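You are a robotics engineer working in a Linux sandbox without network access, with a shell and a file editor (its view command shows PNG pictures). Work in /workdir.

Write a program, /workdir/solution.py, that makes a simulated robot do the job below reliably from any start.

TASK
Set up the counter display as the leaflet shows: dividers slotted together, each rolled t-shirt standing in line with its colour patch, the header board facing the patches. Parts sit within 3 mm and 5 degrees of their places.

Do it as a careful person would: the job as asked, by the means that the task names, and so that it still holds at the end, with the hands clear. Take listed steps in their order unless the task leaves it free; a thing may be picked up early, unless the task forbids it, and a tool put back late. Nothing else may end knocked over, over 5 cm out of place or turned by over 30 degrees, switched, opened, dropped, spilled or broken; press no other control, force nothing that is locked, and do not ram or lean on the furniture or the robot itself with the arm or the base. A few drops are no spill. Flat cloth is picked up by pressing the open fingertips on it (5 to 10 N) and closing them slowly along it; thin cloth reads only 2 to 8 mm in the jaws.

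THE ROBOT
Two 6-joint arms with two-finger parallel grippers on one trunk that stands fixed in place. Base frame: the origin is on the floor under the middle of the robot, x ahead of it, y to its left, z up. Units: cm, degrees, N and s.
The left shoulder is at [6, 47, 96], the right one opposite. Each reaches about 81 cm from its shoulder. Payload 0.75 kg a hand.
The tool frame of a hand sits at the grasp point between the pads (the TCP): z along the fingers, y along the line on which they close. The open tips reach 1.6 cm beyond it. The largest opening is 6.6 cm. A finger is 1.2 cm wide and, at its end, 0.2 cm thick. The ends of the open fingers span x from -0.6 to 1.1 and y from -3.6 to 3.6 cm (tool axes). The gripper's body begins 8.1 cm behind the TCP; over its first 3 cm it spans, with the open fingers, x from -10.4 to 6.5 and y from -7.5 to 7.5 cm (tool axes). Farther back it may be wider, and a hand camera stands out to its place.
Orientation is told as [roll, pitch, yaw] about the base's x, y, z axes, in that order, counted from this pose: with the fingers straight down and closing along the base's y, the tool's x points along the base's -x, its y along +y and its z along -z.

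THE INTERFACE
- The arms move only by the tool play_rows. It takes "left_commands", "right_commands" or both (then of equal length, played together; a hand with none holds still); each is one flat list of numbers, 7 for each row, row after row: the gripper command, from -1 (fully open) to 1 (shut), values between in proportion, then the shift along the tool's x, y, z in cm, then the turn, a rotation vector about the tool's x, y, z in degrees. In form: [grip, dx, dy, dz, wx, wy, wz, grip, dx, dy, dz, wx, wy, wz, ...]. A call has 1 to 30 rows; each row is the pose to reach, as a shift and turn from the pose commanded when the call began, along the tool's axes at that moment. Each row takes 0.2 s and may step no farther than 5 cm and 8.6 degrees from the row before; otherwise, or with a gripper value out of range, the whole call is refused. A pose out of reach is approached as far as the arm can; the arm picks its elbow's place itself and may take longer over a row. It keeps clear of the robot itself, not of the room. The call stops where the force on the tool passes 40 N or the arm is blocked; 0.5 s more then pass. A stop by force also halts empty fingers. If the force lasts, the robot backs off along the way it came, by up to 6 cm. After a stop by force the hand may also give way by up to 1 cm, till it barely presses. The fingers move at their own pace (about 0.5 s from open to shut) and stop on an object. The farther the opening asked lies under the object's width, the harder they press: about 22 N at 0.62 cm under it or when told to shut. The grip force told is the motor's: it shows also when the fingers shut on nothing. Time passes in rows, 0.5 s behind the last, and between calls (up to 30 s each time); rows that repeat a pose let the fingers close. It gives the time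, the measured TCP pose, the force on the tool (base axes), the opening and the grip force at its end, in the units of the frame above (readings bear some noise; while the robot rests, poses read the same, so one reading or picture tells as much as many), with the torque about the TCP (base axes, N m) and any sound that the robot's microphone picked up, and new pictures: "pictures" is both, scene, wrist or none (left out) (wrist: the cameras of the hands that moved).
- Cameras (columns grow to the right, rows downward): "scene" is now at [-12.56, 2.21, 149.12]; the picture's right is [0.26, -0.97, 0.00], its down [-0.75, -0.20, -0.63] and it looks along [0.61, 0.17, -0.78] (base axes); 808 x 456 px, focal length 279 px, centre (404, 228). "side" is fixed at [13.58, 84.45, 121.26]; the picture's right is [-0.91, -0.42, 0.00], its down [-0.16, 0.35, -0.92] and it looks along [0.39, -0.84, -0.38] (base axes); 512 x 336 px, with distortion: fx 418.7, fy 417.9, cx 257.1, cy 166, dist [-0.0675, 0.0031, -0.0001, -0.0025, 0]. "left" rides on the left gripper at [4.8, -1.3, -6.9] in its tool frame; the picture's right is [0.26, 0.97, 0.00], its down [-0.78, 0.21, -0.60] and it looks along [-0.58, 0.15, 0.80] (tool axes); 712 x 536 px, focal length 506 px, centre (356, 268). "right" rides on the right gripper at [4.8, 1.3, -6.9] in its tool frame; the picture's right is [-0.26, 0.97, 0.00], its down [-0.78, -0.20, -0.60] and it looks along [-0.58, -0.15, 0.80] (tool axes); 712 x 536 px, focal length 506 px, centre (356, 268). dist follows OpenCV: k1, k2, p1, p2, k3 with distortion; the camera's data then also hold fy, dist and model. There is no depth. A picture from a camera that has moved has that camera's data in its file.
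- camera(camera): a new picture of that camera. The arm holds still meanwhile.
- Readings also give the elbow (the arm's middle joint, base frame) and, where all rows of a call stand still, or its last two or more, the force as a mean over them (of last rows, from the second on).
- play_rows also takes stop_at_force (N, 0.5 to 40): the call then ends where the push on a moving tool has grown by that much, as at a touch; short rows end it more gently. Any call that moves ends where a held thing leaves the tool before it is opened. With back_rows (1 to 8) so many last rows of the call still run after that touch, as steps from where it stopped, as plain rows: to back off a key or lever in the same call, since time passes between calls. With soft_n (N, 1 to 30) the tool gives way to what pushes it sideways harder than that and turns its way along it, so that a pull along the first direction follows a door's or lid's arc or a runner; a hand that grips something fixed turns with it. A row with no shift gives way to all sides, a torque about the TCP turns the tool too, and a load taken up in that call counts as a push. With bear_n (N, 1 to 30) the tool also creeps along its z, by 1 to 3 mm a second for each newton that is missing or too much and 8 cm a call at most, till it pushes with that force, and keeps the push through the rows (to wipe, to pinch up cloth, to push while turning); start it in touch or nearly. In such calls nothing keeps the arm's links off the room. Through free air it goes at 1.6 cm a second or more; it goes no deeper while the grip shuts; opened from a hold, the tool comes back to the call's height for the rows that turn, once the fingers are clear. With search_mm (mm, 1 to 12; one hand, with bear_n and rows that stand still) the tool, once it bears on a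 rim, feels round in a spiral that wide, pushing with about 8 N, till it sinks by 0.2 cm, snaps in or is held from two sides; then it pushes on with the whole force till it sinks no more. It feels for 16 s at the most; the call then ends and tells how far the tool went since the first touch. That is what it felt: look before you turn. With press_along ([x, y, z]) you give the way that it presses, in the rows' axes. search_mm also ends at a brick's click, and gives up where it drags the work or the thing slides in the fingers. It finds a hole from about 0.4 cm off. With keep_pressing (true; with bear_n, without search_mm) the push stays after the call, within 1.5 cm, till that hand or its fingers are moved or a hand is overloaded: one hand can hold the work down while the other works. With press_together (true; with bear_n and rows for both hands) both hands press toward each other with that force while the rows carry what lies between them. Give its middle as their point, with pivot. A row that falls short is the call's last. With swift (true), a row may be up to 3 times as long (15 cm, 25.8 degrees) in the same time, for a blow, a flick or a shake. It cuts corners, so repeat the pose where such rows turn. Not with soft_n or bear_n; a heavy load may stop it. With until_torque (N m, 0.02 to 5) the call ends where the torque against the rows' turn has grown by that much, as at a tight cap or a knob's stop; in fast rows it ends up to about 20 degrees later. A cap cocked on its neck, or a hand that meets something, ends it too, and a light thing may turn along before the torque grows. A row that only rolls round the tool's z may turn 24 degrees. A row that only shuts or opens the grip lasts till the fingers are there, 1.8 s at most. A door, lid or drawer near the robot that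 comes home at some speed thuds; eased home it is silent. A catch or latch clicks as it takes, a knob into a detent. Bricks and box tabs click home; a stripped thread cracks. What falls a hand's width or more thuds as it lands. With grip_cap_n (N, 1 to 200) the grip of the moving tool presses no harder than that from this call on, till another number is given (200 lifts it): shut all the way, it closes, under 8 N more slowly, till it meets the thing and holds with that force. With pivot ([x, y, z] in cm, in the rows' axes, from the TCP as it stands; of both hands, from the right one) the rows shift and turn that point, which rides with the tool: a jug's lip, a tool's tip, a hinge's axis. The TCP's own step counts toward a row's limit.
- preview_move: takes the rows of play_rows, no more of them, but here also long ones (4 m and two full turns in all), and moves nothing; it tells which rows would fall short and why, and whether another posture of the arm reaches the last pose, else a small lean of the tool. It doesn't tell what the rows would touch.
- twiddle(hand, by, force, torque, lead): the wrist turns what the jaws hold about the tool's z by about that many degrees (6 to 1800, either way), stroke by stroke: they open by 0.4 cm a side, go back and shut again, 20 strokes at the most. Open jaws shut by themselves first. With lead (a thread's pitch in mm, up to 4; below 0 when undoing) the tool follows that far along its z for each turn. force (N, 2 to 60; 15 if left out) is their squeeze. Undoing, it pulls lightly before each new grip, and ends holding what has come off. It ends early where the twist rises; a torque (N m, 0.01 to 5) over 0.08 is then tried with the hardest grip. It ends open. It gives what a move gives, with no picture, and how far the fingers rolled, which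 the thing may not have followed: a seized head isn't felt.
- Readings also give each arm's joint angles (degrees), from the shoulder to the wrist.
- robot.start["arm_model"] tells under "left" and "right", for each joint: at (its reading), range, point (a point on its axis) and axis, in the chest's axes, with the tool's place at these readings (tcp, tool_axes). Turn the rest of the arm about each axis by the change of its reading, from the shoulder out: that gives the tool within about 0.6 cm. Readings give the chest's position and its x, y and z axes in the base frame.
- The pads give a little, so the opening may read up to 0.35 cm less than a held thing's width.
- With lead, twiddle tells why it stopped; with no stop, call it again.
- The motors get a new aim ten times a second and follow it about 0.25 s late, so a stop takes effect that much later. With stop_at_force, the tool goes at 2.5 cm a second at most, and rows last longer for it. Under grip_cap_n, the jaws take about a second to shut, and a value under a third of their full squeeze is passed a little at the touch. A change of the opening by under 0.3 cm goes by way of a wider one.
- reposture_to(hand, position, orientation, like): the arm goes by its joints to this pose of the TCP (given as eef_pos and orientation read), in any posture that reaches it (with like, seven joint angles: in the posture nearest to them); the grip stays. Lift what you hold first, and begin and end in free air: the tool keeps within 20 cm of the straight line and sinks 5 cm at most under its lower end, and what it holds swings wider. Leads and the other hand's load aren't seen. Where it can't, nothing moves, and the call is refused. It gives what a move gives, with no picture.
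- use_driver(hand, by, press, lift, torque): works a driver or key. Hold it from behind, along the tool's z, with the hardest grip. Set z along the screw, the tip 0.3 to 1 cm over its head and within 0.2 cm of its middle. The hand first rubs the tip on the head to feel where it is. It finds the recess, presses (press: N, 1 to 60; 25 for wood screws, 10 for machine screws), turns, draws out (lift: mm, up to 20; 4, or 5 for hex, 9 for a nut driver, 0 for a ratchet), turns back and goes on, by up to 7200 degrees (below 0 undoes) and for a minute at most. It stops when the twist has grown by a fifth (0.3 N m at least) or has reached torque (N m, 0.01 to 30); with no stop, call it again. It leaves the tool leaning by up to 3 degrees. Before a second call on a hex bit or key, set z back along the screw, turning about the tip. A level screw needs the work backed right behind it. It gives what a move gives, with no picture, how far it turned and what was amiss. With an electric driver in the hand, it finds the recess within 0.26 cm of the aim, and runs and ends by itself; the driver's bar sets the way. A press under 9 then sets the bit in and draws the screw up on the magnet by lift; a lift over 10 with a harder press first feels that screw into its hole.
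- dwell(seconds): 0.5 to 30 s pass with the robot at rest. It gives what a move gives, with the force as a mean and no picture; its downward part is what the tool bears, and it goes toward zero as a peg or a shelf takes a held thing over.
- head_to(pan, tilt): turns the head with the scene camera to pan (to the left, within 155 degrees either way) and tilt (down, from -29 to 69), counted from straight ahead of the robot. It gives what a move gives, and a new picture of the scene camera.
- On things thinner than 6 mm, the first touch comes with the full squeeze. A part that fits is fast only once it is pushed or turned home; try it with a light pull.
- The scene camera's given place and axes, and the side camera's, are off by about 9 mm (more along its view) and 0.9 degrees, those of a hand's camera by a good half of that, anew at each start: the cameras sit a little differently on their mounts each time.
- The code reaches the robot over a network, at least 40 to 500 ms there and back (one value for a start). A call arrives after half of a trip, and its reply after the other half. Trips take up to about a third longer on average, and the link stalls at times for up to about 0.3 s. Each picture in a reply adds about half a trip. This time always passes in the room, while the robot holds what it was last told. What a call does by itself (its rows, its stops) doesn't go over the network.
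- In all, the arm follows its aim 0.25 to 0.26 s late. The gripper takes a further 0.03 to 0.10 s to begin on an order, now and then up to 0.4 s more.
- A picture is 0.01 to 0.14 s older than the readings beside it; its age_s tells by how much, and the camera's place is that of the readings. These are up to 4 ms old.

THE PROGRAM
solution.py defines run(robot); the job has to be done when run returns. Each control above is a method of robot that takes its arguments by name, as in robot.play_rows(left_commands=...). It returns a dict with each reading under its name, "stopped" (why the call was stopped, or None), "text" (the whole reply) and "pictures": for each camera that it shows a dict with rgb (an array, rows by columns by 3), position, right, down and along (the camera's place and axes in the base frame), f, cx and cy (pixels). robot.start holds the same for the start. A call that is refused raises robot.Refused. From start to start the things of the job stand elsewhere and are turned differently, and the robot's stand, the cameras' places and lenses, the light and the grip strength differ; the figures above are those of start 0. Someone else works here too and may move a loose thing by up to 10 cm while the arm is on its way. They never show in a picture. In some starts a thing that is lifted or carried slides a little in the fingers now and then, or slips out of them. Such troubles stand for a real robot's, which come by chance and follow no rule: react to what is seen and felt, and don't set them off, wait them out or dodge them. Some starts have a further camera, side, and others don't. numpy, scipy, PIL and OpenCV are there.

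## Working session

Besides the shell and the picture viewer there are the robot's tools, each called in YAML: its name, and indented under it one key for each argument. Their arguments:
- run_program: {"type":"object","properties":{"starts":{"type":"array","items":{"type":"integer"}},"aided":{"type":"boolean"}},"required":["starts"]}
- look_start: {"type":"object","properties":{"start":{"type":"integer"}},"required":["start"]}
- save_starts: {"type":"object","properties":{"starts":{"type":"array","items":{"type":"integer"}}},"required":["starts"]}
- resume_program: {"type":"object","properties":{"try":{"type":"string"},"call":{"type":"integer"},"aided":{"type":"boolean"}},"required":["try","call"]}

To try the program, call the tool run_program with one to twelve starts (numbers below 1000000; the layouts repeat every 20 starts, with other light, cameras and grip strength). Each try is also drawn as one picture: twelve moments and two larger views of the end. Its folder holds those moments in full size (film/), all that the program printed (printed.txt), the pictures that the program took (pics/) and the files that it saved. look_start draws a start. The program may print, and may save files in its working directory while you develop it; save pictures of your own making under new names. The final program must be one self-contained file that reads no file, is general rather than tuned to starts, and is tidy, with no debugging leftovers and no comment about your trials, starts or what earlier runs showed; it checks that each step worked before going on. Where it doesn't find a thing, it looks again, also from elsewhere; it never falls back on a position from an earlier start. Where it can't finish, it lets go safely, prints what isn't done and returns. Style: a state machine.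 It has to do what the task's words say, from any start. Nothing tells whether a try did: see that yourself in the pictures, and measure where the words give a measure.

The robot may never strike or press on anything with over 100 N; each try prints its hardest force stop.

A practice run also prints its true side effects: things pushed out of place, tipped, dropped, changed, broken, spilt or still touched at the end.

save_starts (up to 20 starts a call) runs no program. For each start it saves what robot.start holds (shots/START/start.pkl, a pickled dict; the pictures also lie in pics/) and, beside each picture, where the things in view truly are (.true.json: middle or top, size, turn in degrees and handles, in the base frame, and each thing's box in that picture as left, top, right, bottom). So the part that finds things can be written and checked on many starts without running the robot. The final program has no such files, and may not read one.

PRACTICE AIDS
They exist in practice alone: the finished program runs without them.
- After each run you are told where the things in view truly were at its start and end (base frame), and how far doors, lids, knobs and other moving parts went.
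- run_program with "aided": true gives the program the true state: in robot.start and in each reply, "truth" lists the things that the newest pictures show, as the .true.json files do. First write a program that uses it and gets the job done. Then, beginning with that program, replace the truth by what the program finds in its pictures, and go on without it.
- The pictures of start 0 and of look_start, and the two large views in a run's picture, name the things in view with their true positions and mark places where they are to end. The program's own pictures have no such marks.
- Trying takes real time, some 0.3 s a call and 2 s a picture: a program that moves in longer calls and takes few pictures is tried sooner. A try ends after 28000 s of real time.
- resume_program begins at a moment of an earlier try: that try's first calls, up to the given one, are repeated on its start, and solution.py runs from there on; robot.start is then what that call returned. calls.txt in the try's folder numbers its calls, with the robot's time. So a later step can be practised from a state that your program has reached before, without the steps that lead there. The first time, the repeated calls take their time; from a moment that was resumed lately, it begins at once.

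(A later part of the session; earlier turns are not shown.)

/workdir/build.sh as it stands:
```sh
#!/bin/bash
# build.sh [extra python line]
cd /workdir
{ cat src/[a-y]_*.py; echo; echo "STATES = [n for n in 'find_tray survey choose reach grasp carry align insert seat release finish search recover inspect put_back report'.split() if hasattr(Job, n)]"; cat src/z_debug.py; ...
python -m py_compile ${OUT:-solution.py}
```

```bash
cd /workdir; cat src/c_vision.py
```

```text
# ---------------------------------------------------------------- pictures

class View:
    """A picture, with the state of the arms when it was taken."""
    BINS = 12

    def __init__(self, picture, arm, arms):
        self.arm, self.told = arm, camera_pose(picture)
        self.q = {a: a.q for a in arms}
        self.widths = {a: round(max(a.width, 0), 1) for a in arms}
        self.rgb, self.f = np.ascontiguousarray(picture['rgb']), picture['f']
        self.centre = np.array([picture['cx'], picture['cy']]) - 0.5
        self.size = np.array(self.rgb.shape[1::-1])
        self.maps = None

    def smooth(self, blur=0.7):
        return cv2.GaussianBlur(self.rgb.astype(np.float32), (0, 0), blur)

    def camera(self):
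        return self.arm.tool(self.q[self.arm]) @ self.arm.mount.T if self.arm else self.told

    def pixels(self, local):
        return local[..., :2] / np.maximum(local[..., 2:], 0.1) * self.f + self.centre

    def inside(self, pixels):
        return ((pixels > 4) & (pixels < self.size - 5)).all(-1)

    def on_plane(self, pixels, height):
        """Where the rays of these pixels meet a level plane; far away if they don't."""
        camera = self.camera()
        rays = np.c_[(pixels - self.centre) / self.f, np.ones(len(pixels))] @ camera[:3, :3].T
        return camera[:3, 3] + rays * ((height - camera[2, 3]) / np.minimum(rays[:, 2:], -1e-3))

    def slopes(self, T, points, directions):
        """Pixels and normals of edges of a thing at T, and how its motion shifts them across."""
        camera = self.camera()
        M = inv(camera) @ T
        local = apply(M, points)
        pixels = self.pixels(local)
        along = self.pixels(apply(M, points + 0.01 * directions)) - pixels
        normals = along[:, ::-1] * [-1, 1] / (norm(along)[:, None] + 1e-12)
        depth = local[:, 2]
        pull = np.c_[normals, -(normals * local[:, :2]).sum(1) / depth] * (self.f / depth)[:, None] @ camera[:3, :3].T
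        return pixels, normals, np.c_[pull, np.cross(apply(T, points), pull)]

    def bins(self, normals):
        return np.round(np.arctan2(normals[..., 1], normals[..., 0]) * self.BINS / np.pi).astype(int) % self.BINS

    def edge_distance(self, pixels, normals):
        """Pixels to the nearest edge of the picture that runs the same way."""
        if self.maps is None:
            soft = self.smooth(0.86)
            dx, dy = cv2.Sobel(soft, cv2.CV_32F, 1, 0), cv2.Sobel(soft, cv2.CV_32F, 0, 1)
            best = (dx * dx + dy * dy).argmax(2)[..., None]
            dx, dy = (np.take_along_axis(d, best, 2)[..., 0].astype(np.int16) for d in (dx, dy))
            edges = cv2.Canny(dx, dy, 20, 40, L2gradient=True) > 0
            angles = np.arctan2(dy, dx) * self.BINS / np.pi
            self.maps = np.zeros((self.BINS, *edges.shape), np.uint8)
            for b in range(self.BINS):
                alike = edges & (np.abs((angles - b + self.BINS / 2) % self.BINS - self.BINS / 2) < 1.1)
                self.maps[b] = np.minimum(10 * cv2.distanceTransform((~alike).astype(np.uint8), cv2.DIST_L2, 3) + 0.5, 255)
        at = np.clip(np.round(pixels), 0, self.size - 1).astype(int)
        return self.maps[self.bins(normals), at[..., 1], at[..., 0]] * np.float32(0.1)

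    def crossings(self, pixels, normals, radius):
        """Offsets and strengths of the five clearest edges along each normal."""
        offsets = np.arange(-radius - 2, radius + 3.0)
        lines = pixels[:, None] + offsets[:, None] * normals[:, None]
        profile, smooth = 0, self.smooth()
        for aside in range(-2, 3):
            at = (lines + aside * (normals[:, ::-1] * [1, -1])[:, None]).astype(np.float32)
            profile += cv2.remap(smooth, at, None, cv2.INTER_CUBIC, borderMode=cv2.BORDER_REPLICATE) / 5
        slope = norm(profile[:, 2:] - profile[:, :-2]) / 2
        a, b, c = slope[:, :-2], slope[:, 1:-1], slope[:, 2:]
        peaks = np.where((b > a) & (b >= c), b, 0)
        places = offsets[2:-2] + np.clip(0.5 * (a - c) / np.minimum(a - 2 * b + c, -1e-6), -0.5, 0.5)
        order = np.argsort(-peaks, axis=1)[:, :5]
        peaks = np.take_along_axis(peaks, order, 1)
        return np.take_along_axis(places, order, 1), peaks ** 2 / (peaks ** 2 + 36)

    def segments(self):
        """The picture's straight lines, as pairs of pixels."""
        large = cv2.resize(self.rgb.max(2), None, fx=2, fy=2, interpolation=cv2.INTER_CUBIC)
        lines = cv2.createLineSegmentDetector().detect(large)[0]
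        return np.zeros((0, 2, 2)) if lines is None else lines.reshape(-1, 2, 2) / 2 - 0.25

    def tints(self, points):
        """Colours at these points, as two log ratios that don't depend on brightness."""
        at = np.round(self.pixels(apply(inv(self.camera()), points))).astype(int)
        red, green, blue = np.log(self.smooth()[at[:, 1], at[:, 0]] + 4).T
        return np.c_[red - (green + blue) / 2, (green - blue) * 0.87]


def match_edges(A, offsets, strengths, z, blurs):
    """Finds the correction z (unit prior) whose edge shifts A z best meet the crossings.

    Returns z and its information matrix."""
    start = z
    for blur in blurs:
        miss = offsets - (A @ (z - start))[:, None]
        odds = strengths * np.exp(-0.5 * (miss / blur) ** 2)
        odds *= 0.25 / blur ** 2 / (odds.sum(1, keepdims=True) + 0.15)
        information = A.T @ (odds.sum(1)[:, None] * A) + np.eye(len(z))
        z = z + np.linalg.solve(information, A.T @ (odds * miss).sum(1) - z)
    return z, information


# ---------------------------------------------------------------- the things on the counter

ENOUGH = 0.55  # the share of its edges that have to be found for a thing to count as seen
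JITTER = spread(0.05, 0.07)  # what the calibration of an arm leaves unexplained at each pose


class Thing(Frame):
    """The tray or a part.  T is its pose in the tool that holds it, in the tray it is in, or in the room."""

    def __init__(self, kind, T, holder=None):
        super().__init__(T)
        self.kind, self.shape = kind, SHAPES[kind]
        self.holder, self.tray, self.column = holder, None, None

    def pose(self, view=None):
        if self.holder:
            return self.holder.tool(view.q[self.holder] if view else None) @ self.T
        return self.tray.T @ self.T if self.tray else self.T

    def put(self, T, holder=None, tray=None):
        self.holder, self.tray = holder, tray
        self.T = np.eye(4)
        self.T = inv(self.pose()) @ T


class World:
    """Keeps the things and the arms' calibration in step with the pictures."""

    def __init__(self, arms):
        self.arms, self.things, self.belief = arms, [], Belief()
        self.fingers = {arm: Thing('fingers', np.eye(4), arm) for arm in arms}
        self.random = np.random.default_rng(0)
        for arm in arms:
            arm.doubt(self.belief, 1.0)
            self.belief.reset(self.fingers[arm], spread(0, 0))

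    def add(self, thing, covariance):
        if thing not in self.things:
            self.things.append(thing)
        self.belief.reset(thing, covariance)

    def shown(self, view, points, skip=None):
        """Which of these points the view shows; skip is a thing that hides nothing."""
        camera = view.camera()
        eye, local = camera[:3, 3], apply(inv(camera), points)
        shown = (local[:, 2] > 1) & view.inside(view.pixels(local))
        blockers = [(thing.shape, thing.pose(view), -0.01) for thing in self.things if thing is not skip]
        for arm in self.arms:
            tool = arm.tool(view.q[arm])
            if skip is not self.fingers[arm]:
                blockers.append((finger_shape(view.widths[arm]), tool, 0.08))
            if arm is not view.arm:
                blockers.append((arm.body, tool, 0.2))
        sight = (points - eye) / norm(points - eye)[:, None]
        for shape, T, margin in blockers:
            corners = apply(T, shape.corners) - eye
            middle = corners.mean(0)
            near = shown & (norm(np.cross(sight, middle)) < norm(corners - middle).max() + 0.5)
            if near.any():
                back = inv(T)
                shown[near] = ~shape.hides(apply(back, eye), apply(back, points[near]), margin)
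        return shown

    def outline(self, view, thing):
        """A thing's pose, and in its own frame the edge points and directions that the view shows."""
        T = thing.pose(view)
        eye = apply(inv(T), view.camera()[:3, 3])
        points, directions = thing.shape.outline(eye)
        keep = ~thing.shape.hides(eye, points)
        points, directions = points[keep], directions[keep]
        keep = self.shown(view, apply(T, points), thing)
        return T, points[keep], directions[keep]

    def in_view(self, view):
        return [thing for thing in self.things if len(self.outline(view, thing)[1]) >= 12]

    def support(self, views, thing):
        """The share of a thing's edge points that lie on edges of the pictures, and their number."""
        misses = np.concatenate([view.edge_distance(*view.slopes(*self.outline(view, thing))[:2]) for view in views])
        return (misses < 1.5).sum() / max(len(misses), 1), len(misses)

    def rater(self, views, thing):
        """A function that rates small steps of a thing, and how its edges feel these steps."""
        seen, feel = [], np.zeros((6, 6))
        for view in views:
            T, points, directions = self.outline(view, thing)
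            stride = len(points) // 130 + 1
            points, directions = points[::stride], directions[::stride]
            if len(points):
                _, normals, slopes = view.slopes(T, points, directions)
                seen.append((view, inv(view.camera()) @ T, points, normals, stride))
                J = slopes @ adjoint(T)
                feel += J.T @ J / len(J)

        def rate(steps, blur):
            turns, score = Rotation.from_rotvec(steps[:, 3:]).as_matrix(), np.zeros(len(steps))
            for view, M, points, normals, stride in seen:
                local = points @ (M[:3, :3] @ turns).transpose(0, 2, 1) + apply(M, steps[:, :3])[:, None]
                pixels = view.pixels(local)
                nearness = np.exp(-0.5 * (view.edge_distance(pixels, normals) / blur) ** 2)
                score += stride * ((nearness - 0.4) * view.inside(pixels)).sum(1)
            return score
        return rate, feel / max(len(seen), 1)

    def search(self, views, thing, covariance):
        """The step of a thing, within this covariance, that suits the views best, and its score."""
        rate, feel = self.rater(views, thing)
        L = root(covariance)
        feel, unit = L.T @ feel @ L, np.eye(L.shape[1])
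        draws = int(np.clip(40 * np.sqrt(np.linalg.det(feel / 25 + unit)), 300, 60000))
        z = self.random.normal(size=(draws, len(unit)))
        z[0] = 0
        for blur in (6, 5, 4, 3, 2, 1.4, 1):
            score = np.concatenate([rate(part @ L.T, blur) for part in np.array_split(z, len(z) // 1000 + 1)])
            score -= 0.5 * (z * z).sum(1)
            best = z[np.argsort(-score)[:int(np.sqrt(len(z)) / 4)]]
            near = root(np.linalg.inv(feel / (0.6 * blur) ** 2 + unit))
            z = np.repeat(best, 70, axis=0)
            z = np.vstack([best, z + self.random.normal(size=z.shape) @ near.T])
        return L @ best[0], score.max()

    def settle(self, views, thing, covariance):
        """Moves a guessed thing to where it suits the views best, and returns its score."""
        found, score = self.search(views, thing, covariance)
        thing.correct(found)
        return score

    def drift(self, view, thing):
        """How a thing moves against the view's camera with each correction of the belief."""
        belief, arm = self.belief, view.arm
        motion = -arm.motion(belief, view.q[arm]) - belief.motion(arm.mount, adjoint(view.camera()))
        if thing.holder:
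            motion += thing.holder.motion(belief, view.q[thing.holder])
        if thing.tray:
            motion += belief.motion(thing.tray, adjoint(thing.tray.T))
        return motion + belief.motion(thing, adjoint(thing.pose(view)))

    def lock_on(self, views, thing):
        """The correction that puts a thing where it matches the views best, if it may be pixels away."""
        drift = adjoint(inv(thing.pose(views[0]))) @ self.drift(views[0], thing)
        covariance = drift @ self.belief.P @ drift.T
        if np.trace(self.rater(views, thing)[1] @ covariance) < 2.5 ** 2:
            return np.zeros(len(self.belief.P))
        found, _ = self.search(views, thing, 1.7 * covariance)
        return self.belief.P @ drift.T @ np.linalg.pinv(covariance, 1e-9) @ found

    def edge_rows(self, view, things):
        """Pixels, normals and dependence on the belief of these things' edge points."""
        rows = []
        for thing in things:
            pixels, normals, slopes = view.slopes(*self.outline(view, thing))
            rows.append((pixels, normals, slopes @ self.drift(view, thing)))
        return [np.concatenate(a) for a in zip(*rows)]

    def fit(self, view, things, first=()):
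        belief = self.belief
        L = root(belief.P)
        z = np.zeros(L.shape[1])
        for thing in [t for t in first if t in things]:
            change = self.lock_on([view], thing)
            belief.correct(change)
            z += np.linalg.lstsq(L, change, rcond=None)[0]
        for radius, blurs in ((6, (2, 1.5, 1.2, 1)), (3, (1, 0.7, 0.7)), (3, (0.7, 0.7))):
            pixels, normals, J = self.edge_rows(view, things) if things else [[]] * 3
            if len(pixels) == 0:
                return
            better, information = match_edges(J @ L, *view.crossings(pixels, normals, radius), z, blurs)
            belief.correct(L @ (better - z))
            z = better
        belief.P = L @ np.linalg.solve(information, L.T)

    def absorb(self, view, first=(), enough=ENOUGH):
        """Corrects the belief by a view, locking on to the things in first beforehand.

        Returns the support of each thing in view; one with too little has corrected nothing."""
        belief = self.belief
        for arm in self.arms:
            belief.reset(arm.jitter, JITTER)
        belief.widen(view.arm.offsets, np.eye(6) * np.radians(0.01) ** 2)
        things, seen = self.in_view(view), {}
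        while things:
            before = belief.snapshot()
            self.fit(view, things, first)
            seen.update({thing: self.support([view], thing) for thing in things})
            if all(seen[thing][0] >= enough for thing in things):
                break
            belief.restore(before)
            things = [thing for thing in things if seen[thing][0] >= enough]
        for arm in self.arms:
            arm.jitter.T = np.eye(4)
        return seen

    def refine(self, views):
        """Fits the belief to all these views, taken with open fingers, at once; each has a jitter of its own."""
        belief = self.belief
        for arm in self.arms:
            belief.reset(arm.jitter, spread(0, 0))
        L = root(belief.P)
        z = np.zeros(L.shape[1])
        for _ in range(3):
            shared, own, crossings = [], [], []
            for view in views:
                things = self.in_view(view) + [self.fingers[view.arm]]
                pixels, normals, J = (a[::2] for a in self.edge_rows(view, things))
                shared.append(J @ L)
                own.append(J[:, view.arm.jitter.columns] @ root(JITTER))
                crossings.append(view.crossings(pixels, normals, 6))
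            A = np.hstack([np.vstack(shared), block_diag(*own)])
            better, information = match_edges(A, *map(np.vstack, zip(*crossings)), np.pad(z, (0, 6 * len(views))),
                                              (2, 1.5, 1.2, 1, 0.7, 0.7))
            belief.correct(L @ (better[:len(z)] - z))
            z = better[:len(z)]
        belief.P = L @ np.linalg.inv(information)[:len(z), :len(z)] @ L.T

    def best_of(self, attempts, views, thing):
        """Makes each attempt from the same belief, and keeps the one that suits a thing best."""
        start, results = self.belief.snapshot(), []
        for attempt in attempts:
            self.belief.restore(start)
            attempt()
            results.append((self.support(views, thing)[0], self.belief.snapshot()))
        support, best = max(results, key=lambda result: result[0])
        self.belief.restore(best)
        trace('best of', thing.kind, [r[0] for r in results])
        return support

    def calibrate(self, views, tray):
        """Places a hand's camera by the fingers, then its arm by the tray.  Returns the lesser support."""
        fingers = self.fingers[views[0].arm]

        def by_fingers():
            self.belief.correct(self.lock_on(views, fingers))
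            for view in views[:3]:
                self.fit(view, [fingers])

        def by_tray(first):
            for view in views[first:] + views[:first]:
                self.absorb(view, [tray], enough=0.65)
        return min(self.best_of([by_fingers] * 2, views, fingers),
                   self.best_of([partial(by_tray, first) for first in range(4)], views, tray))

    def straight_guesses(self, views, kind, floor, attitudes, allowed):
        """Boards or trays, with their foot at an allowed point, whose top runs along a line of a picture; best first.

        attitudes are the poses that the thing may have below such a line, if that runs along y over the origin."""
        shape, guesses = SHAPES[kind], []
        for view in views:
            segments = view.segments().reshape(-1, 2)
            for attitude in attitudes:
                for a, b in view.on_plane(segments, floor + apply(attitude, shape.height * Z)[2]).reshape(-1, 2, 3):
                    spare = shape.length - norm(b - a)
                    if -2 < spare < shape.length - 4:
                        T = pose([*(a + b)[:2] / 2, floor]) @ turn(Z, wrap(2 * (bearing(b - a) - 90)) / 2) @ attitude
                        slides = np.outer(np.linspace(-1, 1, 61) * (spare / 2 + 1), np.eye(6)[1])
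                        guesses += [self.guess([view], Thing(kind, T), slides)] if allowed(T[:3, 3]) else []
        return ranked(guesses)

    def round_guesses(self, views, poses):
        """Rolls within 2 cm of these poses where the views show something like one, best first."""
        shifts = np.array([(x, y, 0) for x, y in product(np.arange(-2, 2.1, 0.25), repeat=2)])
        return ranked([self.guess(views, Thing('t-shirt', T), np.c_[shifts @ T[:3, :3], 0 * shifts]) for T in poses])

    def guess(self, views, thing, steps):
        scores = self.rater(views, thing)[0](steps, 2)
        thing.correct(steps[scores.argmax()])
        return scores.max(), thing


def shows(seen, thing):
    """Whether what World.absorb has returned confirms a thing."""
    return seen.get(thing, (0, 0))[0] >= ENOUGH


def ranked(scored):
    return [thing for score, thing in sorted(scored, key=lambda entry: -entry[0]) if score > 0]


COUNTER_X, COUNTER_Y = (26, 78), (-56, 56)


def on_counter(point):
    return COUNTER_X[0] < point[0] < COUNTER_X[1] and COUNTER_Y[0] < point[1] < COUNTER_Y[1]
```

```bash
cd /workdir; ./build.sh; ls runs/013_start47; grep -n "plan.*he" runs/013_start47/trace.txt; tail -75 runs/013_start47/trace.txt | cut -c1-230
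```

```text
calls.txt
film
film.png
log.pkl
ov
pics
printed.txt
solution.py
st
trace.txt
613:514 == plan left he [64.59 32.96 75.28] -> [59.17 3.96 75.92] cost 10.14 tilt 60 grip [-0.00 4.80 14.71] yaw [-90.24 -90.11] str [59.80 57.79] q 66 29 61 96; 57 46 64 67;
646:550 == plan left he [64.36 32.83 75.94] -> [59.06 4.01 75.92] cost 9.36 tilt 65 grip [-0.00 4.37 14.64] yaw [-90.08 -90.14] str [59.56 57.45] q 66 32 66 96; 58 48 71 67;
612 SETBACK header board at (7.8, 0.0) in the tray no part is found that can be brought there
612 choose -> search t=2588 w 6.59
613  look 613 l cam 0.01 tr:0.91/619 lo:0.50/12 sh:0.59/17 1.4s
614  look 614 l cam 0.01 tr:0.92/253 0.9s
615 STAND BY right 58 moved
616  look 616 l cam 0.01 tr:0.96/478 0.9s
618  look 618 l cam 0.01 tr:0.91/636 sh:0.50/12 sh:0.42/12 sh:0.33/12 1.6s
619  look 619 l cam 0.01 tr:0.76/160 [0.05 -0.01 0.00 0.00 -0.00 -0.00] 0.5s
620  look 620 l cam 0.01 tr:0.96/121 0.4s
621  look 621 l cam 0.00 tr:0.92/593 lo:0.54/13 lo:0.44/16 sh:0.57/21 1.5s
622  look 622 l cam 0.00 tr:0.91/560 lo:0.33/12 sh:0.50/12 1.2s
624  look 624 l cam 0.01 tr:1.00/14 0.3s
625  look 625 l cam 0.00 tr:0.88/279 0.5s
627  look 627 r cam 0.01 tr:0.96/623 0.8s
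628  look 628 r cam 0.01 tr:0.90/532 [0.06 0.01 -0.00 -0.00 -0.00 0.05] 1.0s
629  look 629 r cam 0.00 tr:0.96/553 lo:0.46/13 1.5s
630  look 630 r cam 0.00 tr:0.90/643 sh:0.62/13 sh:0.23/13 sh:0.57/14 1.7s
631  look 631 r cam 0.00 tr:0.91/236 0.7s
632  look 632 r cam 0.00 tr:0.94/224 0.4s
633  look 633 r cam 0.00 tr:0.92/630 lo:0.53/15 sh:0.62/13 1.4s
634  look 634 r cam 0.00 tr:0.93/624 lo:0.61/18 sh:0.54/13 1.3s
636  look 636 r cam 0.00 tr:0.91/44 0.3s
637  look 637 r cam 0.00 tr:0.96/363 t-2:0.36/11 0.7s
638 check header board [64.51 32.79 76.08] 0.89 1810
638 search -> choose t=2733 w 6.59
638 SETBACK header board at (7.8, 0.0) in the tray no part is found that can be brought there
638 choose -> search t=2733 w 6.59
639  look 639 l cam 0.01 tr:0.91/619 lo:0.58/12 sh:0.50/18 1.5s
640  look 640 l cam 0.01 tr:0.92/251 0.9s
641 STAND BY right 58 moved
642  look 642 l cam 0.00 tr:0.96/478 lo:0.50/18 1.5s
644  look 644 l cam 0.01 tr:0.91/637 sh:0.25/12 sh:0.17/12 sh:0.33/12 1.4s
645  look 645 l cam 0.01 tr:0.77/159 [0.06 -0.02 0.00 0.00 -0.00 -0.01] 0.5s
646  look 646 l cam 0.01 tr:0.95/120 0.4s
647  look 647 l cam 0.00 tr:0.92/596 lo:0.54/13 lo:0.44/16 sh:0.62/21 1.5s
648  look 648 l cam 0.00 tr:0.90/562 lo:0.33/12 1.3s
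650  look 650 l cam 0.01 tr:1.00/16 0.3s
651  look 651 l cam 0.01 tr:0.88/290 0.4s
653  look 653 r cam 0.00 tr:0.95/624 0.8s
654  look 654 r cam 0.02 tr:0.89/460 1.0s
655  look 655 r cam 0.01 tr:0.96/556 lo:0.54/13 1.6s
656  look 656 r cam 0.00 tr:0.90/643 sh:0.23/13 sh:0.31/13 1.5s
657  look 657 r cam 0.00 tr:0.91/230 0.6s
658  look 658 r cam 0.00 tr:0.96/223 0.5s
659  look 659 r cam 0.00 tr:0.93/630 lo:0.60/15 sh:0.56/16 sh:0.62/13 0.9s
660  look 660 r cam 0.00 tr:0.94/624 lo:0.61/18 sh:0.46/13 1.2s
662  look 662 r cam 0.00 tr:0.93/45 0.3s
663  look 663 r cam 0.00 tr:0.94/363 0.5s
664 check header board [64.51 32.78 76.08] 0.88 1797
664 search -> choose t=2878 w 6.59
664 SETBACK header board at (7.8, 0.0) in the tray no part is found that can be brought there
664 choose -> search t=2878 w 6.59
664 search -> choose t=2878 w 6.59
664 choose -> finish t=2878 w 6.59
664 finish -> report t=2878 w 6.59
664 report -> None t=2878 w 6.59
664 end tr [51.45 3.93 75.32] -0.24
664 end lo [53.94 3.90 75.90] -0.36
664 end lo [48.67 3.97 75.91] -0.29
664 end sh [51.25 -1.35 75.88] -90.27
664 end t-1 [45.94 6.68 75.92] 39.71
664 end t-3 [51.20 -3.86 75.92] 49.73
664 end t-3 [56.56 -3.99 75.90] 49.63
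664 end t-3 [46.00 -3.95 75.93] 39.83
664 end t-0 [46.06 11.86 75.91] 49.68
664 end t-1 [56.54 6.40 75.90] -80.35
664 end t-2 [56.40 1.32 75.91] 39.68
664 end t-0 [51.31 11.86 75.91] -29.93
664 end t-0 [56.70 11.87 75.90] -40.10
664 end t-2 [51.28 1.17 75.93] 39.69
664 end t-1 [51.26 6.50 75.92] 49.62
664 end sh [51.25 3.94 75.88] 89.76
664 end sh [51.28 9.22 75.88] 89.61
664 end t-2 [46.06 1.24 75.93] 39.68
664 end he [64.51 32.78 76.08] -0.45
```

```bash
cd /workdir; sed -n 610,690p runs/013_start47/trace.txt | cut -c1-230; for s in 45 46 48 49 50 51 52; do echo == $s; grep -A14 "plan.*he" runs/013_start$s/trace.txt | cut -c1-200 | head -12; done
```

```text
514 check t-shirt [46.10 1.27 75.93] 0.89 357
514 inspected [[0.13 0.52] [0.03 0.20] [0.09 0.28] [0.13 0.45] [0.07 0.26] [0.09 0.10] [0.13 0.35] [0.14 0.42] [0.15 0.30] [0.10 0.36] [0.17 0.22] [0.12 0.05]]
514 inspect -> choose t=2025 w 6.59
514 == plan left he [64.59 32.96 75.28] -> [59.17 3.96 75.92] cost 10.14 tilt 60 grip [-0.00 4.80 14.71] yaw [-90.24 -90.11] str [59.80 57.79] q 66 29 61 96; 57 46 64 67;
515  look 515 l cam 0.04 tr:0.89/163 sh:0.47/15 he:0.91/137 sh:0.20/15 sh:0.47/17 [-0.01 0.00 -0.01 0.11 0.17 0.41] 1.3s
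516   settle [-0.28 -3.23 -1.55 0.39 1.59 -2.39] [3.23 1.69 -0.67 -0.52 -0.53 0.87] [1.00 1.00 -1.00 1.00 -1.00 1.00]
517   settle [-0.42 -2.99 -1.33 0.45 1.00 -2.46] [2.97 0.62 1.02 -0.59 -0.85 -0.35] [1.00 1.00 -1.00 -1.00 -1.00 1.00]
518   settle [-0.38 -2.58 -0.65 0.30 0.94 -2.48] [2.56 0.91 -0.76 -0.40 0.25 0.70] [1.00 1.00 1.00 -1.00 -1.00 -0.81]
519   settle [-0.09 -1.82 0.36 -0.81 -1.20 -1.64] [1.62 -0.41 0.60 0.89 -0.54 -1.15] [1.00 1.00 -1.00 -1.00 1.00 1.00]
520   settle [-0.15 -0.51 -0.04 -0.49 -0.31 -0.74] [0.41 -0.13 0.61 0.44 -0.04 -0.82] [1.00 -1.00 1.00 1.00 -1.00 -1.00]
520 SETBACK header board at (7.8, 0.0) in the tray the hand does not get to the part
522 recover -> search t=2054 w 2.59
525  look 525 l cam 0.01 tr:0.92/618 lo:0.50/12 he:0.39/38 sh:0.56/18 1.5s
526  look 526 l cam 0.00 tr:0.93/247 1.0s
527 STAND BY right 58 moved
528  look 528 l cam 0.00 tr:0.96/476 lo:0.59/17 he:0.55/31 1.4s
530  look 530 l cam 0.01 tr:0.92/636 sh:0.50/12 he:0.50/157 sh:0.25/12 sh:0.33/12 1.5s
531  look 531 l cam 0.00 tr:0.77/164 he:0.37/234 0.7s
532  look 532 l cam 0.00 tr:0.96/126 he:0.44/259 0.4s
533  look 533 l cam 0.00 tr:0.92/600 lo:0.54/13 lo:0.44/16 he:0.38/106 sh:0.62/13 sh:0.57/21 [-0.05 0.02 0.00 -0.00 0.00 -0.11] 1.4s
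534  look 534 l cam 0.00 tr:0.89/590 lo:0.43/14 1.3s
536  look 536 l cam 0.00 tr:1.00/25 he:0.39/142 0.4s
537  look 537 l cam 0.00 tr:0.88/275 he:0.42/193 0.7s
539  look 539 r cam 0.01 tr:0.97/623 he:0.14/240 [0.06 -0.00 0.00 0.00 0.00 -0.07] 1.5s
540  look 540 r cam 0.03 tr:0.89/614 he:0.44/117 [0.06 0.02 -0.00 0.00 0.00 0.04] 1.7s
541  look 541 r cam 0.01 tr:0.97/552 lo:0.46/13 he:0.20/148 sh:0.58/12 [-0.06 -0.06 0.00 0.00 0.00 -0.01] 1.5s
542  look 542 r cam 0.00 tr:0.91/643 sh:0.46/13 he:0.48/84 sh:0.31/13 1.6s
543  look 543 r cam 0.00 tr:0.94/232 0.5s
544  look 544 r cam 0.00 tr:0.97/233 0.5s
545  look 545 r cam 0.02 tr:0.93/631 lo:0.53/15 sh:0.40/15 sh:0.62/13 [-0.20 0.06 0.00 0.00 -0.00 0.16] [0.09 -0.10 0.01 -0.03 -0.19 -0.10] 1.7s
546  look 546 r cam 0.01 tr:0.94/623 lo:0.53/17 he:0.50/143 sh:0.54/13 [0.08 -0.03 -0.00 -0.00 0.00 -0.05] 1.3s
548  look 548 r cam 0.00 tr:0.96/45 0.3s
549  look 549 r cam 0.00 tr:0.95/367 t-3:0.57/14 0.5s
550 check header board [64.68 32.84 75.28] 0.29 1984
550 found header board [64.36 32.83 75.94] -0.07 [0.16 -0.00 0.99] 0.86 1987 None
550 search -> choose t=2209 w 6.59
550 == plan left he [64.36 32.83 75.94] -> [59.06 4.01 75.92] cost 9.36 tilt 65 grip [-0.00 4.37 14.64] yaw [-90.08 -90.14] str [59.56 57.45] q 66 32 66 96; 58 48 71 67;
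551  look 551 l cam 0.03 tr:0.80/108 he:0.91/87 [0.15 -0.11 -0.06 0.11 0.33 -0.05] 0.6s
552   settle [0.27 0.19 0.61 0.12 -0.59 0.04] [-0.15 0.60 -2.45 0.03 0.63 1.08] [1.00 1.00 -1.00 1.00 -1.00 1.00]
553   settle [-0.01 0.09 0.51 -0.06 -0.18 -0.30] [-0.09 0.10 -1.13 0.08 0.74 0.61] [-1.00 1.00 -1.00 0.81 1.00 1.00]
554   settle [0.03 0.09 0.52 0.10 -0.43 -0.19] [-0.07 -0.18 -0.72 -0.05 0.43 0.30] [-1.00 1.00 -1.00 1.00 1.00 1.00]
555   settle [-0.20 -0.03 -0.68 -0.06 0.60 -0.04] [0.01 -0.21 1.77 -0.10 -0.39 -0.88] [-1.00 -1.00 -1.00 -1.00 1.00 1.00]
556   settle [-0.10 0.16 -0.23 -0.11 0.43 -0.05] [-0.17 0.17 0.17 0.02 0.25 -0.00] [0.13 -1.00 1.00 -1.00 -1.00 -1.00]
557 SETBACK header board at (7.8, 0.0) in the tray the fingers have missed the part
559 recover -> search t=2264 w 6.59
561  look 561 l cam 0.01 tr:0.91/621 sh:0.61/18 [-0.10 -0.05 0.00 -0.00 -0.00 0.11] [0.06 0.10 0.03 -0.04 -0.31 0.10] 1.1s
562  look 562 l cam 0.01 tr:0.92/251 1.0s
563 STAND BY right 58 moved
564  look 564 l cam 0.01 tr:0.96/483 lo:0.44/18 sh:0.58/31 [0.06 -0.02 0.01 0.02 -0.11 -0.06] 1.7s
566  look 566 l cam 0.01 tr:0.91/636 sh:0.42/12 sh:0.33/12 sh:0.17/12 he:0.47/140 1.5s
567  look 567 l cam 0.00 tr:0.77/159 he:0.38/234 0.7s
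568  look 568 l cam 0.00 tr:0.92/119 he:0.36/234 0.6s
569  look 569 l cam 0.01 tr:0.93/590 lo:0.58/12 lo:0.50/16 sh:0.58/12 sh:0.52/21 [-0.10 -0.08 0.00 -0.00 0.00 -0.13] [-0.07 0.01 0.03 -0.03 0.36 0.07] 1.6s
570  look 570 l cam 0.00 tr:0.91/558 sh:0.57/14 0.7s
572  look 572 l cam 0.00 tr:1.00/20 he:0.35/142 0.4s
573  look 573 l cam 0.02 tr:0.88/276 [-0.03 0.08 0.00 0.00 0.00 0.03] [-0.10 -0.00 0.06 0.06 0.58 0.02] 0.5s
575  look 575 r cam 0.01 tr:0.96/623 he:0.49/251 [0.08 0.01 -0.00 0.00 -0.00 -0.02] 1.5s
576  look 576 r cam 0.01 tr:0.87/618 he:0.50/109 [0.06 0.02 -0.00 0.00 -0.00 0.11] 1.6s
577  look 577 r cam 0.02 tr:0.97/561 lo:0.50/12 he:0.58/168 [-0.09 -0.01 0.00 0.00 0.00 -0.02] 1.6s
578  look 578 r cam 0.00 tr:0.90/643 sh:0.38/13 sh:0.54/13 he:0.41/88 1.7s
579  look 579 r cam 0.00 tr:0.90/234 0.6s
580  look 580 r cam 0.00 tr:0.95/227 0.4s
581  look 581 r cam 0.01 tr:0.92/630 lo:0.53/15 sh:0.60/15 sh:0.62/13 [-0.03 0.05 0.00 0.00 0.00 0.05] 1.6s
582  look 582 r cam 0.00 tr:0.92/625 lo:0.50/18 sh:0.46/13 he:0.43/143 1.1s
584  look 584 r cam 0.00 tr:0.93/45 0.3s
585  look 585 r cam 0.00 tr:0.94/358 0.5s
586 check header board [64.51 32.79 76.00] 0.44 1940
586 found header board [64.43 32.77 76.07] -0.34 [0.39 -0.00 0.92] 0.88 1810 None
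586 search -> choose t=2416 w 6.59
586 SETBACK header board at (7.8, 0.0) in the tray no part is found that can be brought there
586 choose -> search t=2416 w 6.59
587  look 587 l cam 0.01 tr:0.91/622 sh:0.58/12 [0.06 0.04 -0.02 -0.10 0.00 0.04] 0.9s
588  look 588 l cam 0.00 tr:0.92/250 1.0s
589 STAND BY right 58 moved
590  look 590 l cam 0.01 tr:0.96/475 lo:0.56/18 lo:0.61/18 t-0:0.56/27 sh:0.61/33 0.9s
592  look 592 l cam 0.01 tr:0.91/637 sh:0.17/12 sh:0.17/12 sh:0.33/12 [-0.13 -0.02 0.08 -0.35 0.55 -0.09] 1.6s
593  look 593 l cam 0.01 tr:0.76/159 [0.09 0.03 -0.00 -0.00 -0.00 0.02] [0.11 -0.02 -0.07 -0.10 0.27 -0.32] 0.4s
594  look 594 l cam 0.01 tr:0.94/122 0.4s
595  look 595 l cam 0.00 tr:0.94/596 lo:0.54/13 lo:0.56/16 sh:0.62/13 sh:0.52/21 1.5s
596  look 596 l cam 0.00 tr:0.90/566 lo:0.50/14 sh:0.46/13 1.1s
598  look 598 l cam 0.00 tr:1.00/13 0.3s
== 45
== 46
491 == plan left he [63.80 33.69 75.21] -> [58.63 4.67 75.87] cost 6.53 tilt 55 grip [-0.00 4.73 14.78] yaw [-89.60 -89.47] str [58.12 56.65] q 57 44 58 86; 52 53 61 59;
493  look 493 l cam 0.04 tr:0.89/268 he:0.95/135 [0.04 -0.05 0.00 0.07 0.21 -0.02] 0.6s
494   settle [0.23 -0.00 -0.06 0.10 0.00 0.07] [0.05 0.71 -1.34 -0.08 0.25 0.59] [1.00 1.00 1.00 1.00 -1.00 -1.00]
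495   settle [0.05 0.06 -0.12 -0.06 0.17 -0.02] [-0.06 0.44 -0.60 0.02 0.26 0.23] [1.00 1.00 -1.00 -1.00 1.00 1.00]
497 DROP at row 1 [-2.63 -0.17 -1.68]
498 STOPPED dropped on purpose
498 SETBACK header board at (7.8, 0.0) in the tray dropped on purpose
498 recover -> search t=2174 w 0.00
502  look 502 l cam 0.00 tr:0.92/591 sh:0.53/15 1.5s
503  look 503 l cam 0.02 tr:0.95/237 [-0.10 0.04 -0.00 0.00 -0.00 -0.21] 0.9s
504 STAND BY right 58 moved
505  look 505 l cam 0.01 tr:0.95/422 sh:0.19/31 [0.04 -0.08 0.00 0.00 -0.00 0.03] 1.6s
== 48
510 == plan left he [64.84 33.06 75.06] -> [59.68 4.09 75.61] cost 7.68 tilt 65 grip [-0.00 4.37 14.64] yaw [-89.70 -89.43] str [59.18 57.06] q 64 36 59 93; 56 50 66 64;
511  look 511 l cam 0.03 tr:0.72/125 sh:0.38/13 he:0.83/88 [0.03 -0.00 -0.03 0.08 0.06 0.18] 1.1s
512   settle [-1.14 -5.70 -2.96 0.77 3.26 -5.72] [5.62 1.94 1.26 -1.35 -0.16 -0.07] [1.00 1.00 -1.00 1.00 -1.00 1.00]
513   settle [0.22 0.80 0.25 -0.05 -0.54 0.83] [-0.79 -0.22 -0.02 0.11 -0.14 -0.24] [1.00 1.00 -1.00 -1.00 1.00 1.00]
514   settle [0.02 -0.03 -0.12 -0.23 0.28 0.18] [-0.00 0.15 0.07 0.22 -0.09 0.15] [-1.00 -1.00 -0.62 1.00 -1.00 -1.00]
517 carry -> align t=2019 w 0.19
518  look 518 r cam 0.01 tr:0.91/603 he*:0.92/178 [-0.14 0.11 0.50 -0.24 0.02 0.46] 0.7s
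519  look 519 l cam 0.01 he*:0.87/38 [0.00 -0.03 0.01 0.29 -0.01 -0.16] 0.3s
520   settle [-0.10 0.04 0.84 -0.72 -0.42 -0.22] [-0.11 -0.75 0.24 0.59 0.32 -0.32] [-1.00 1.00 1.00 1.00 -1.00 -1.00]
521   settle [0.06 -0.07 0.73 -0.35 -0.31 -0.20] [-0.01 -0.09 -1.02 -0.04 0.50 0.59] [-1.00 -1.00 1.00 1.00 1.00 -1.00]
522   settle [0.19 -0.06 0.13 -0.26 -0.07 0.27] [-0.01 0.28 -0.63 0.15 -0.12 0.29] [-0.25 -1.00 -1.00 -1.00 1.00 1.00]
523   settle [0.13 -0.05 0.60 -0.41 -0.55 0.09] [-0.02 -0.20 -0.52 0.17 -0.00 0.08] [-0.27 1.00 -1.00 1.00 -1.00 1.00]
== 49
567 == plan left he [64.82 33.10 75.05] -> [59.35 4.14 75.69] cost 10.17 tilt 60 grip [-0.00 4.80 14.71] yaw [-90.20 -90.08] str [59.90 57.81] q 66 29 62 95; 57 47 65 66;
568  look 568 l cam 0.04 tr:0.85/174 sh:0.40/15 sh:0.35/17 sh:0.59/17 he:0.94/140 [-0.01 0.04 -0.01 0.06 0.17 0.18] 1.2s
569   settle [-0.12 0.04 -0.30 -0.03 0.18 0.25] [-0.07 -0.87 2.32 -0.06 -0.80 -1.00] [1.00 1.00 -1.00 1.00 -1.00 1.00]
572 carry -> align t=2401 w 0.23
573  look 573 r cam 0.01 tr:0.94/565 he*:0.92/189 [-0.05 0.02 0.00 0.22 0.09 0.32] 0.8s
574  look 574 l cam 0.01 he*:0.95/38 [-0.01 0.01 0.03 0.01 0.01 -0.17] 0.3s
575   settle [-0.00 0.05 -0.36 -0.07 0.20 -0.09] [-0.08 0.24 0.28 0.28 -0.03 -0.42] [-1.00 1.00 1.00 1.00 -1.00 -1.00]
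576   settle [0.01 0.06 -0.19 0.08 -0.04 -0.03] [-0.04 0.02 0.28 0.02 -0.10 -0.32] [-1.00 1.00 1.00 1.00 -0.78 -1.00]
578  look 578 r cam 0.00 tr:0.94/556 he*:0.90/110 [-0.03 0.02 0.07 -0.05 -0.06 0.10] 0.7s
578 down 4.67 True lag -0.11 part [-0.03 0.06 -0.13 0.11 -0.05 -0.04] tray [51.65 4.13 75.09] -0.09 w 0.23
580  look 580 r cam 0.00 tr:0.94/556 he*:0.93/102 [-0.05 0.00 0.06 0.01 -0.34 0.03] 0.8s
580 down 3.17 True lag 0.15 part [0.06 0.03 0.09 -0.17 -0.30 0.01] tray [51.64 4.13 75.09] -0.10 w 0.23
== 50
473 == plan left he [65.16 33.18 74.90] -> [59.74 4.22 75.51] cost 11.31 tilt 60 grip [-0.00 4.80 14.71] yaw [-90.02 -89.63] str [60.05 57.74] q 67 27 61 97; 57 47 64 67;
474  look 474 l cam 0.05 tr:0.78/164 he:0.95/139 [-0.10 -0.04 -0.01 0.23 0.06 0.76] 0.8s
475   settle [-0.03 -0.13 -0.05 0.04 -0.05 0.09] [0.12 -0.44 0.96 -0.04 -0.48 -0.38] [1.00 1.00 -1.00 1.00 -1.00 1.00]
478 carry -> align t=1785 w 0.20
479  look 479 r cam 0.00 tr:0.93/620 sh:0.62/13 he*:0.94/193 [0.02 0.01 -0.09 -0.12 -0.03 0.08] 0.8s
480  look 480 l cam 0.01 he*:0.88/32 [-0.02 -0.01 0.05 0.19 0.00 -0.13] 0.3s
481   settle [-0.08 -0.06 -0.21 -0.13 0.44 -0.10] [0.03 0.21 0.06 0.26 0.12 0.03] [1.00 1.00 1.00 1.00 -1.00 -1.00]
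482   settle [-0.09 -0.04 0.18 -0.13 -0.05 -0.24] [0.03 -0.13 -0.04 0.10 0.22 -0.05] [0.65 1.00 1.00 1.00 1.00 0.71]
483   settle [0.02 -0.05 0.25 -0.04 -0.20 -0.04] [0.04 -0.00 -0.45 -0.12 0.13 0.23] [0.68 -1.00 -0.98 1.00 1.00 -1.00]
484   settle [0.05 -0.04 0.09 -0.26 -0.12 0.16] [-0.00 -0.08 0.13 0.27 -0.26 -0.16] [0.98 -0.12 -1.00 -1.00 1.00 1.00]
486  look 486 r cam 0.00 tr:0.93/608 sh:0.62/13 he*:0.91/116 [-0.02 -0.03 -0.06 0.07 0.17 -0.07] 0.8s
486 down 4.67 True lag 0.68 part [0.27 -0.00 0.59 0.11 -0.48 -0.09] tray [52.07 4.18 74.91] 0.27 w 0.20
== 51
528 == plan left he [64.37 33.07 75.32] -> [58.86 4.22 75.91] cost 7.91 tilt 60 grip [-0.00 4.80 14.71] yaw [-90.02 -89.85] str [59.22 56.96] q 63 36 60 92; 54 51 65 64;
529  look 529 l cam 0.03 tr:0.85/200 he:0.90/136 sh:0.60/20 [-0.08 -0.01 -0.01 0.18 -0.06 0.49] 0.8s
530   settle [0.00 0.08 -0.04 0.19 -0.05 0.05] [-0.05 -0.07 0.11 -0.18 -0.08 -0.09] [1.00 1.00 1.00 1.00 -1.00 -1.00]
533 carry -> align t=2213 w 0.19
534  look 534 r cam 0.00 tr:0.93/596 he*:0.88/162 [-0.05 0.01 0.10 -0.76 0.44 0.02] 0.8s
535  look 535 l cam 0.00  [0.00 0.00 0.00 0.00 0.00 0.00] 0.0s
536   settle [0.14 0.08 0.11 -0.29 -0.08 0.02] [-0.17 0.22 -0.47 0.24 0.19 -0.03] [-1.00 1.00 1.00 1.00 -1.00 -1.00]
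537   settle [-0.19 0.10 -0.05 0.10 0.32 0.18] [-0.01 -0.72 1.41 0.13 -0.32 -0.25] [-1.00 1.00 -1.00 1.00 1.00 -0.87]
538   settle [-0.03 -0.02 0.42 -0.23 -0.24 -0.09] [0.00 -0.27 -0.16 0.10 0.15 0.06] [-0.30 -1.00 1.00 1.00 -1.00 -1.00]
539   settle [-0.01 0.03 0.03 -0.00 -0.06 0.07] [-0.01 -0.20 0.32 0.04 -0.14 -0.14] [0.01 -1.00 -1.00 1.00 1.00 1.00]
541  look 541 r cam 0.00 tr:0.93/591 he*:0.93/109 [0.37 -0.02 -0.26 0.04 1.40 -0.19] 0.9s
541 down 4.67 True lag 0.40 part [0.05 0.11 0.22 0.93 -0.24 0.10] tray [51.17 4.19 75.31] 0.14 w 0.19
== 52
```

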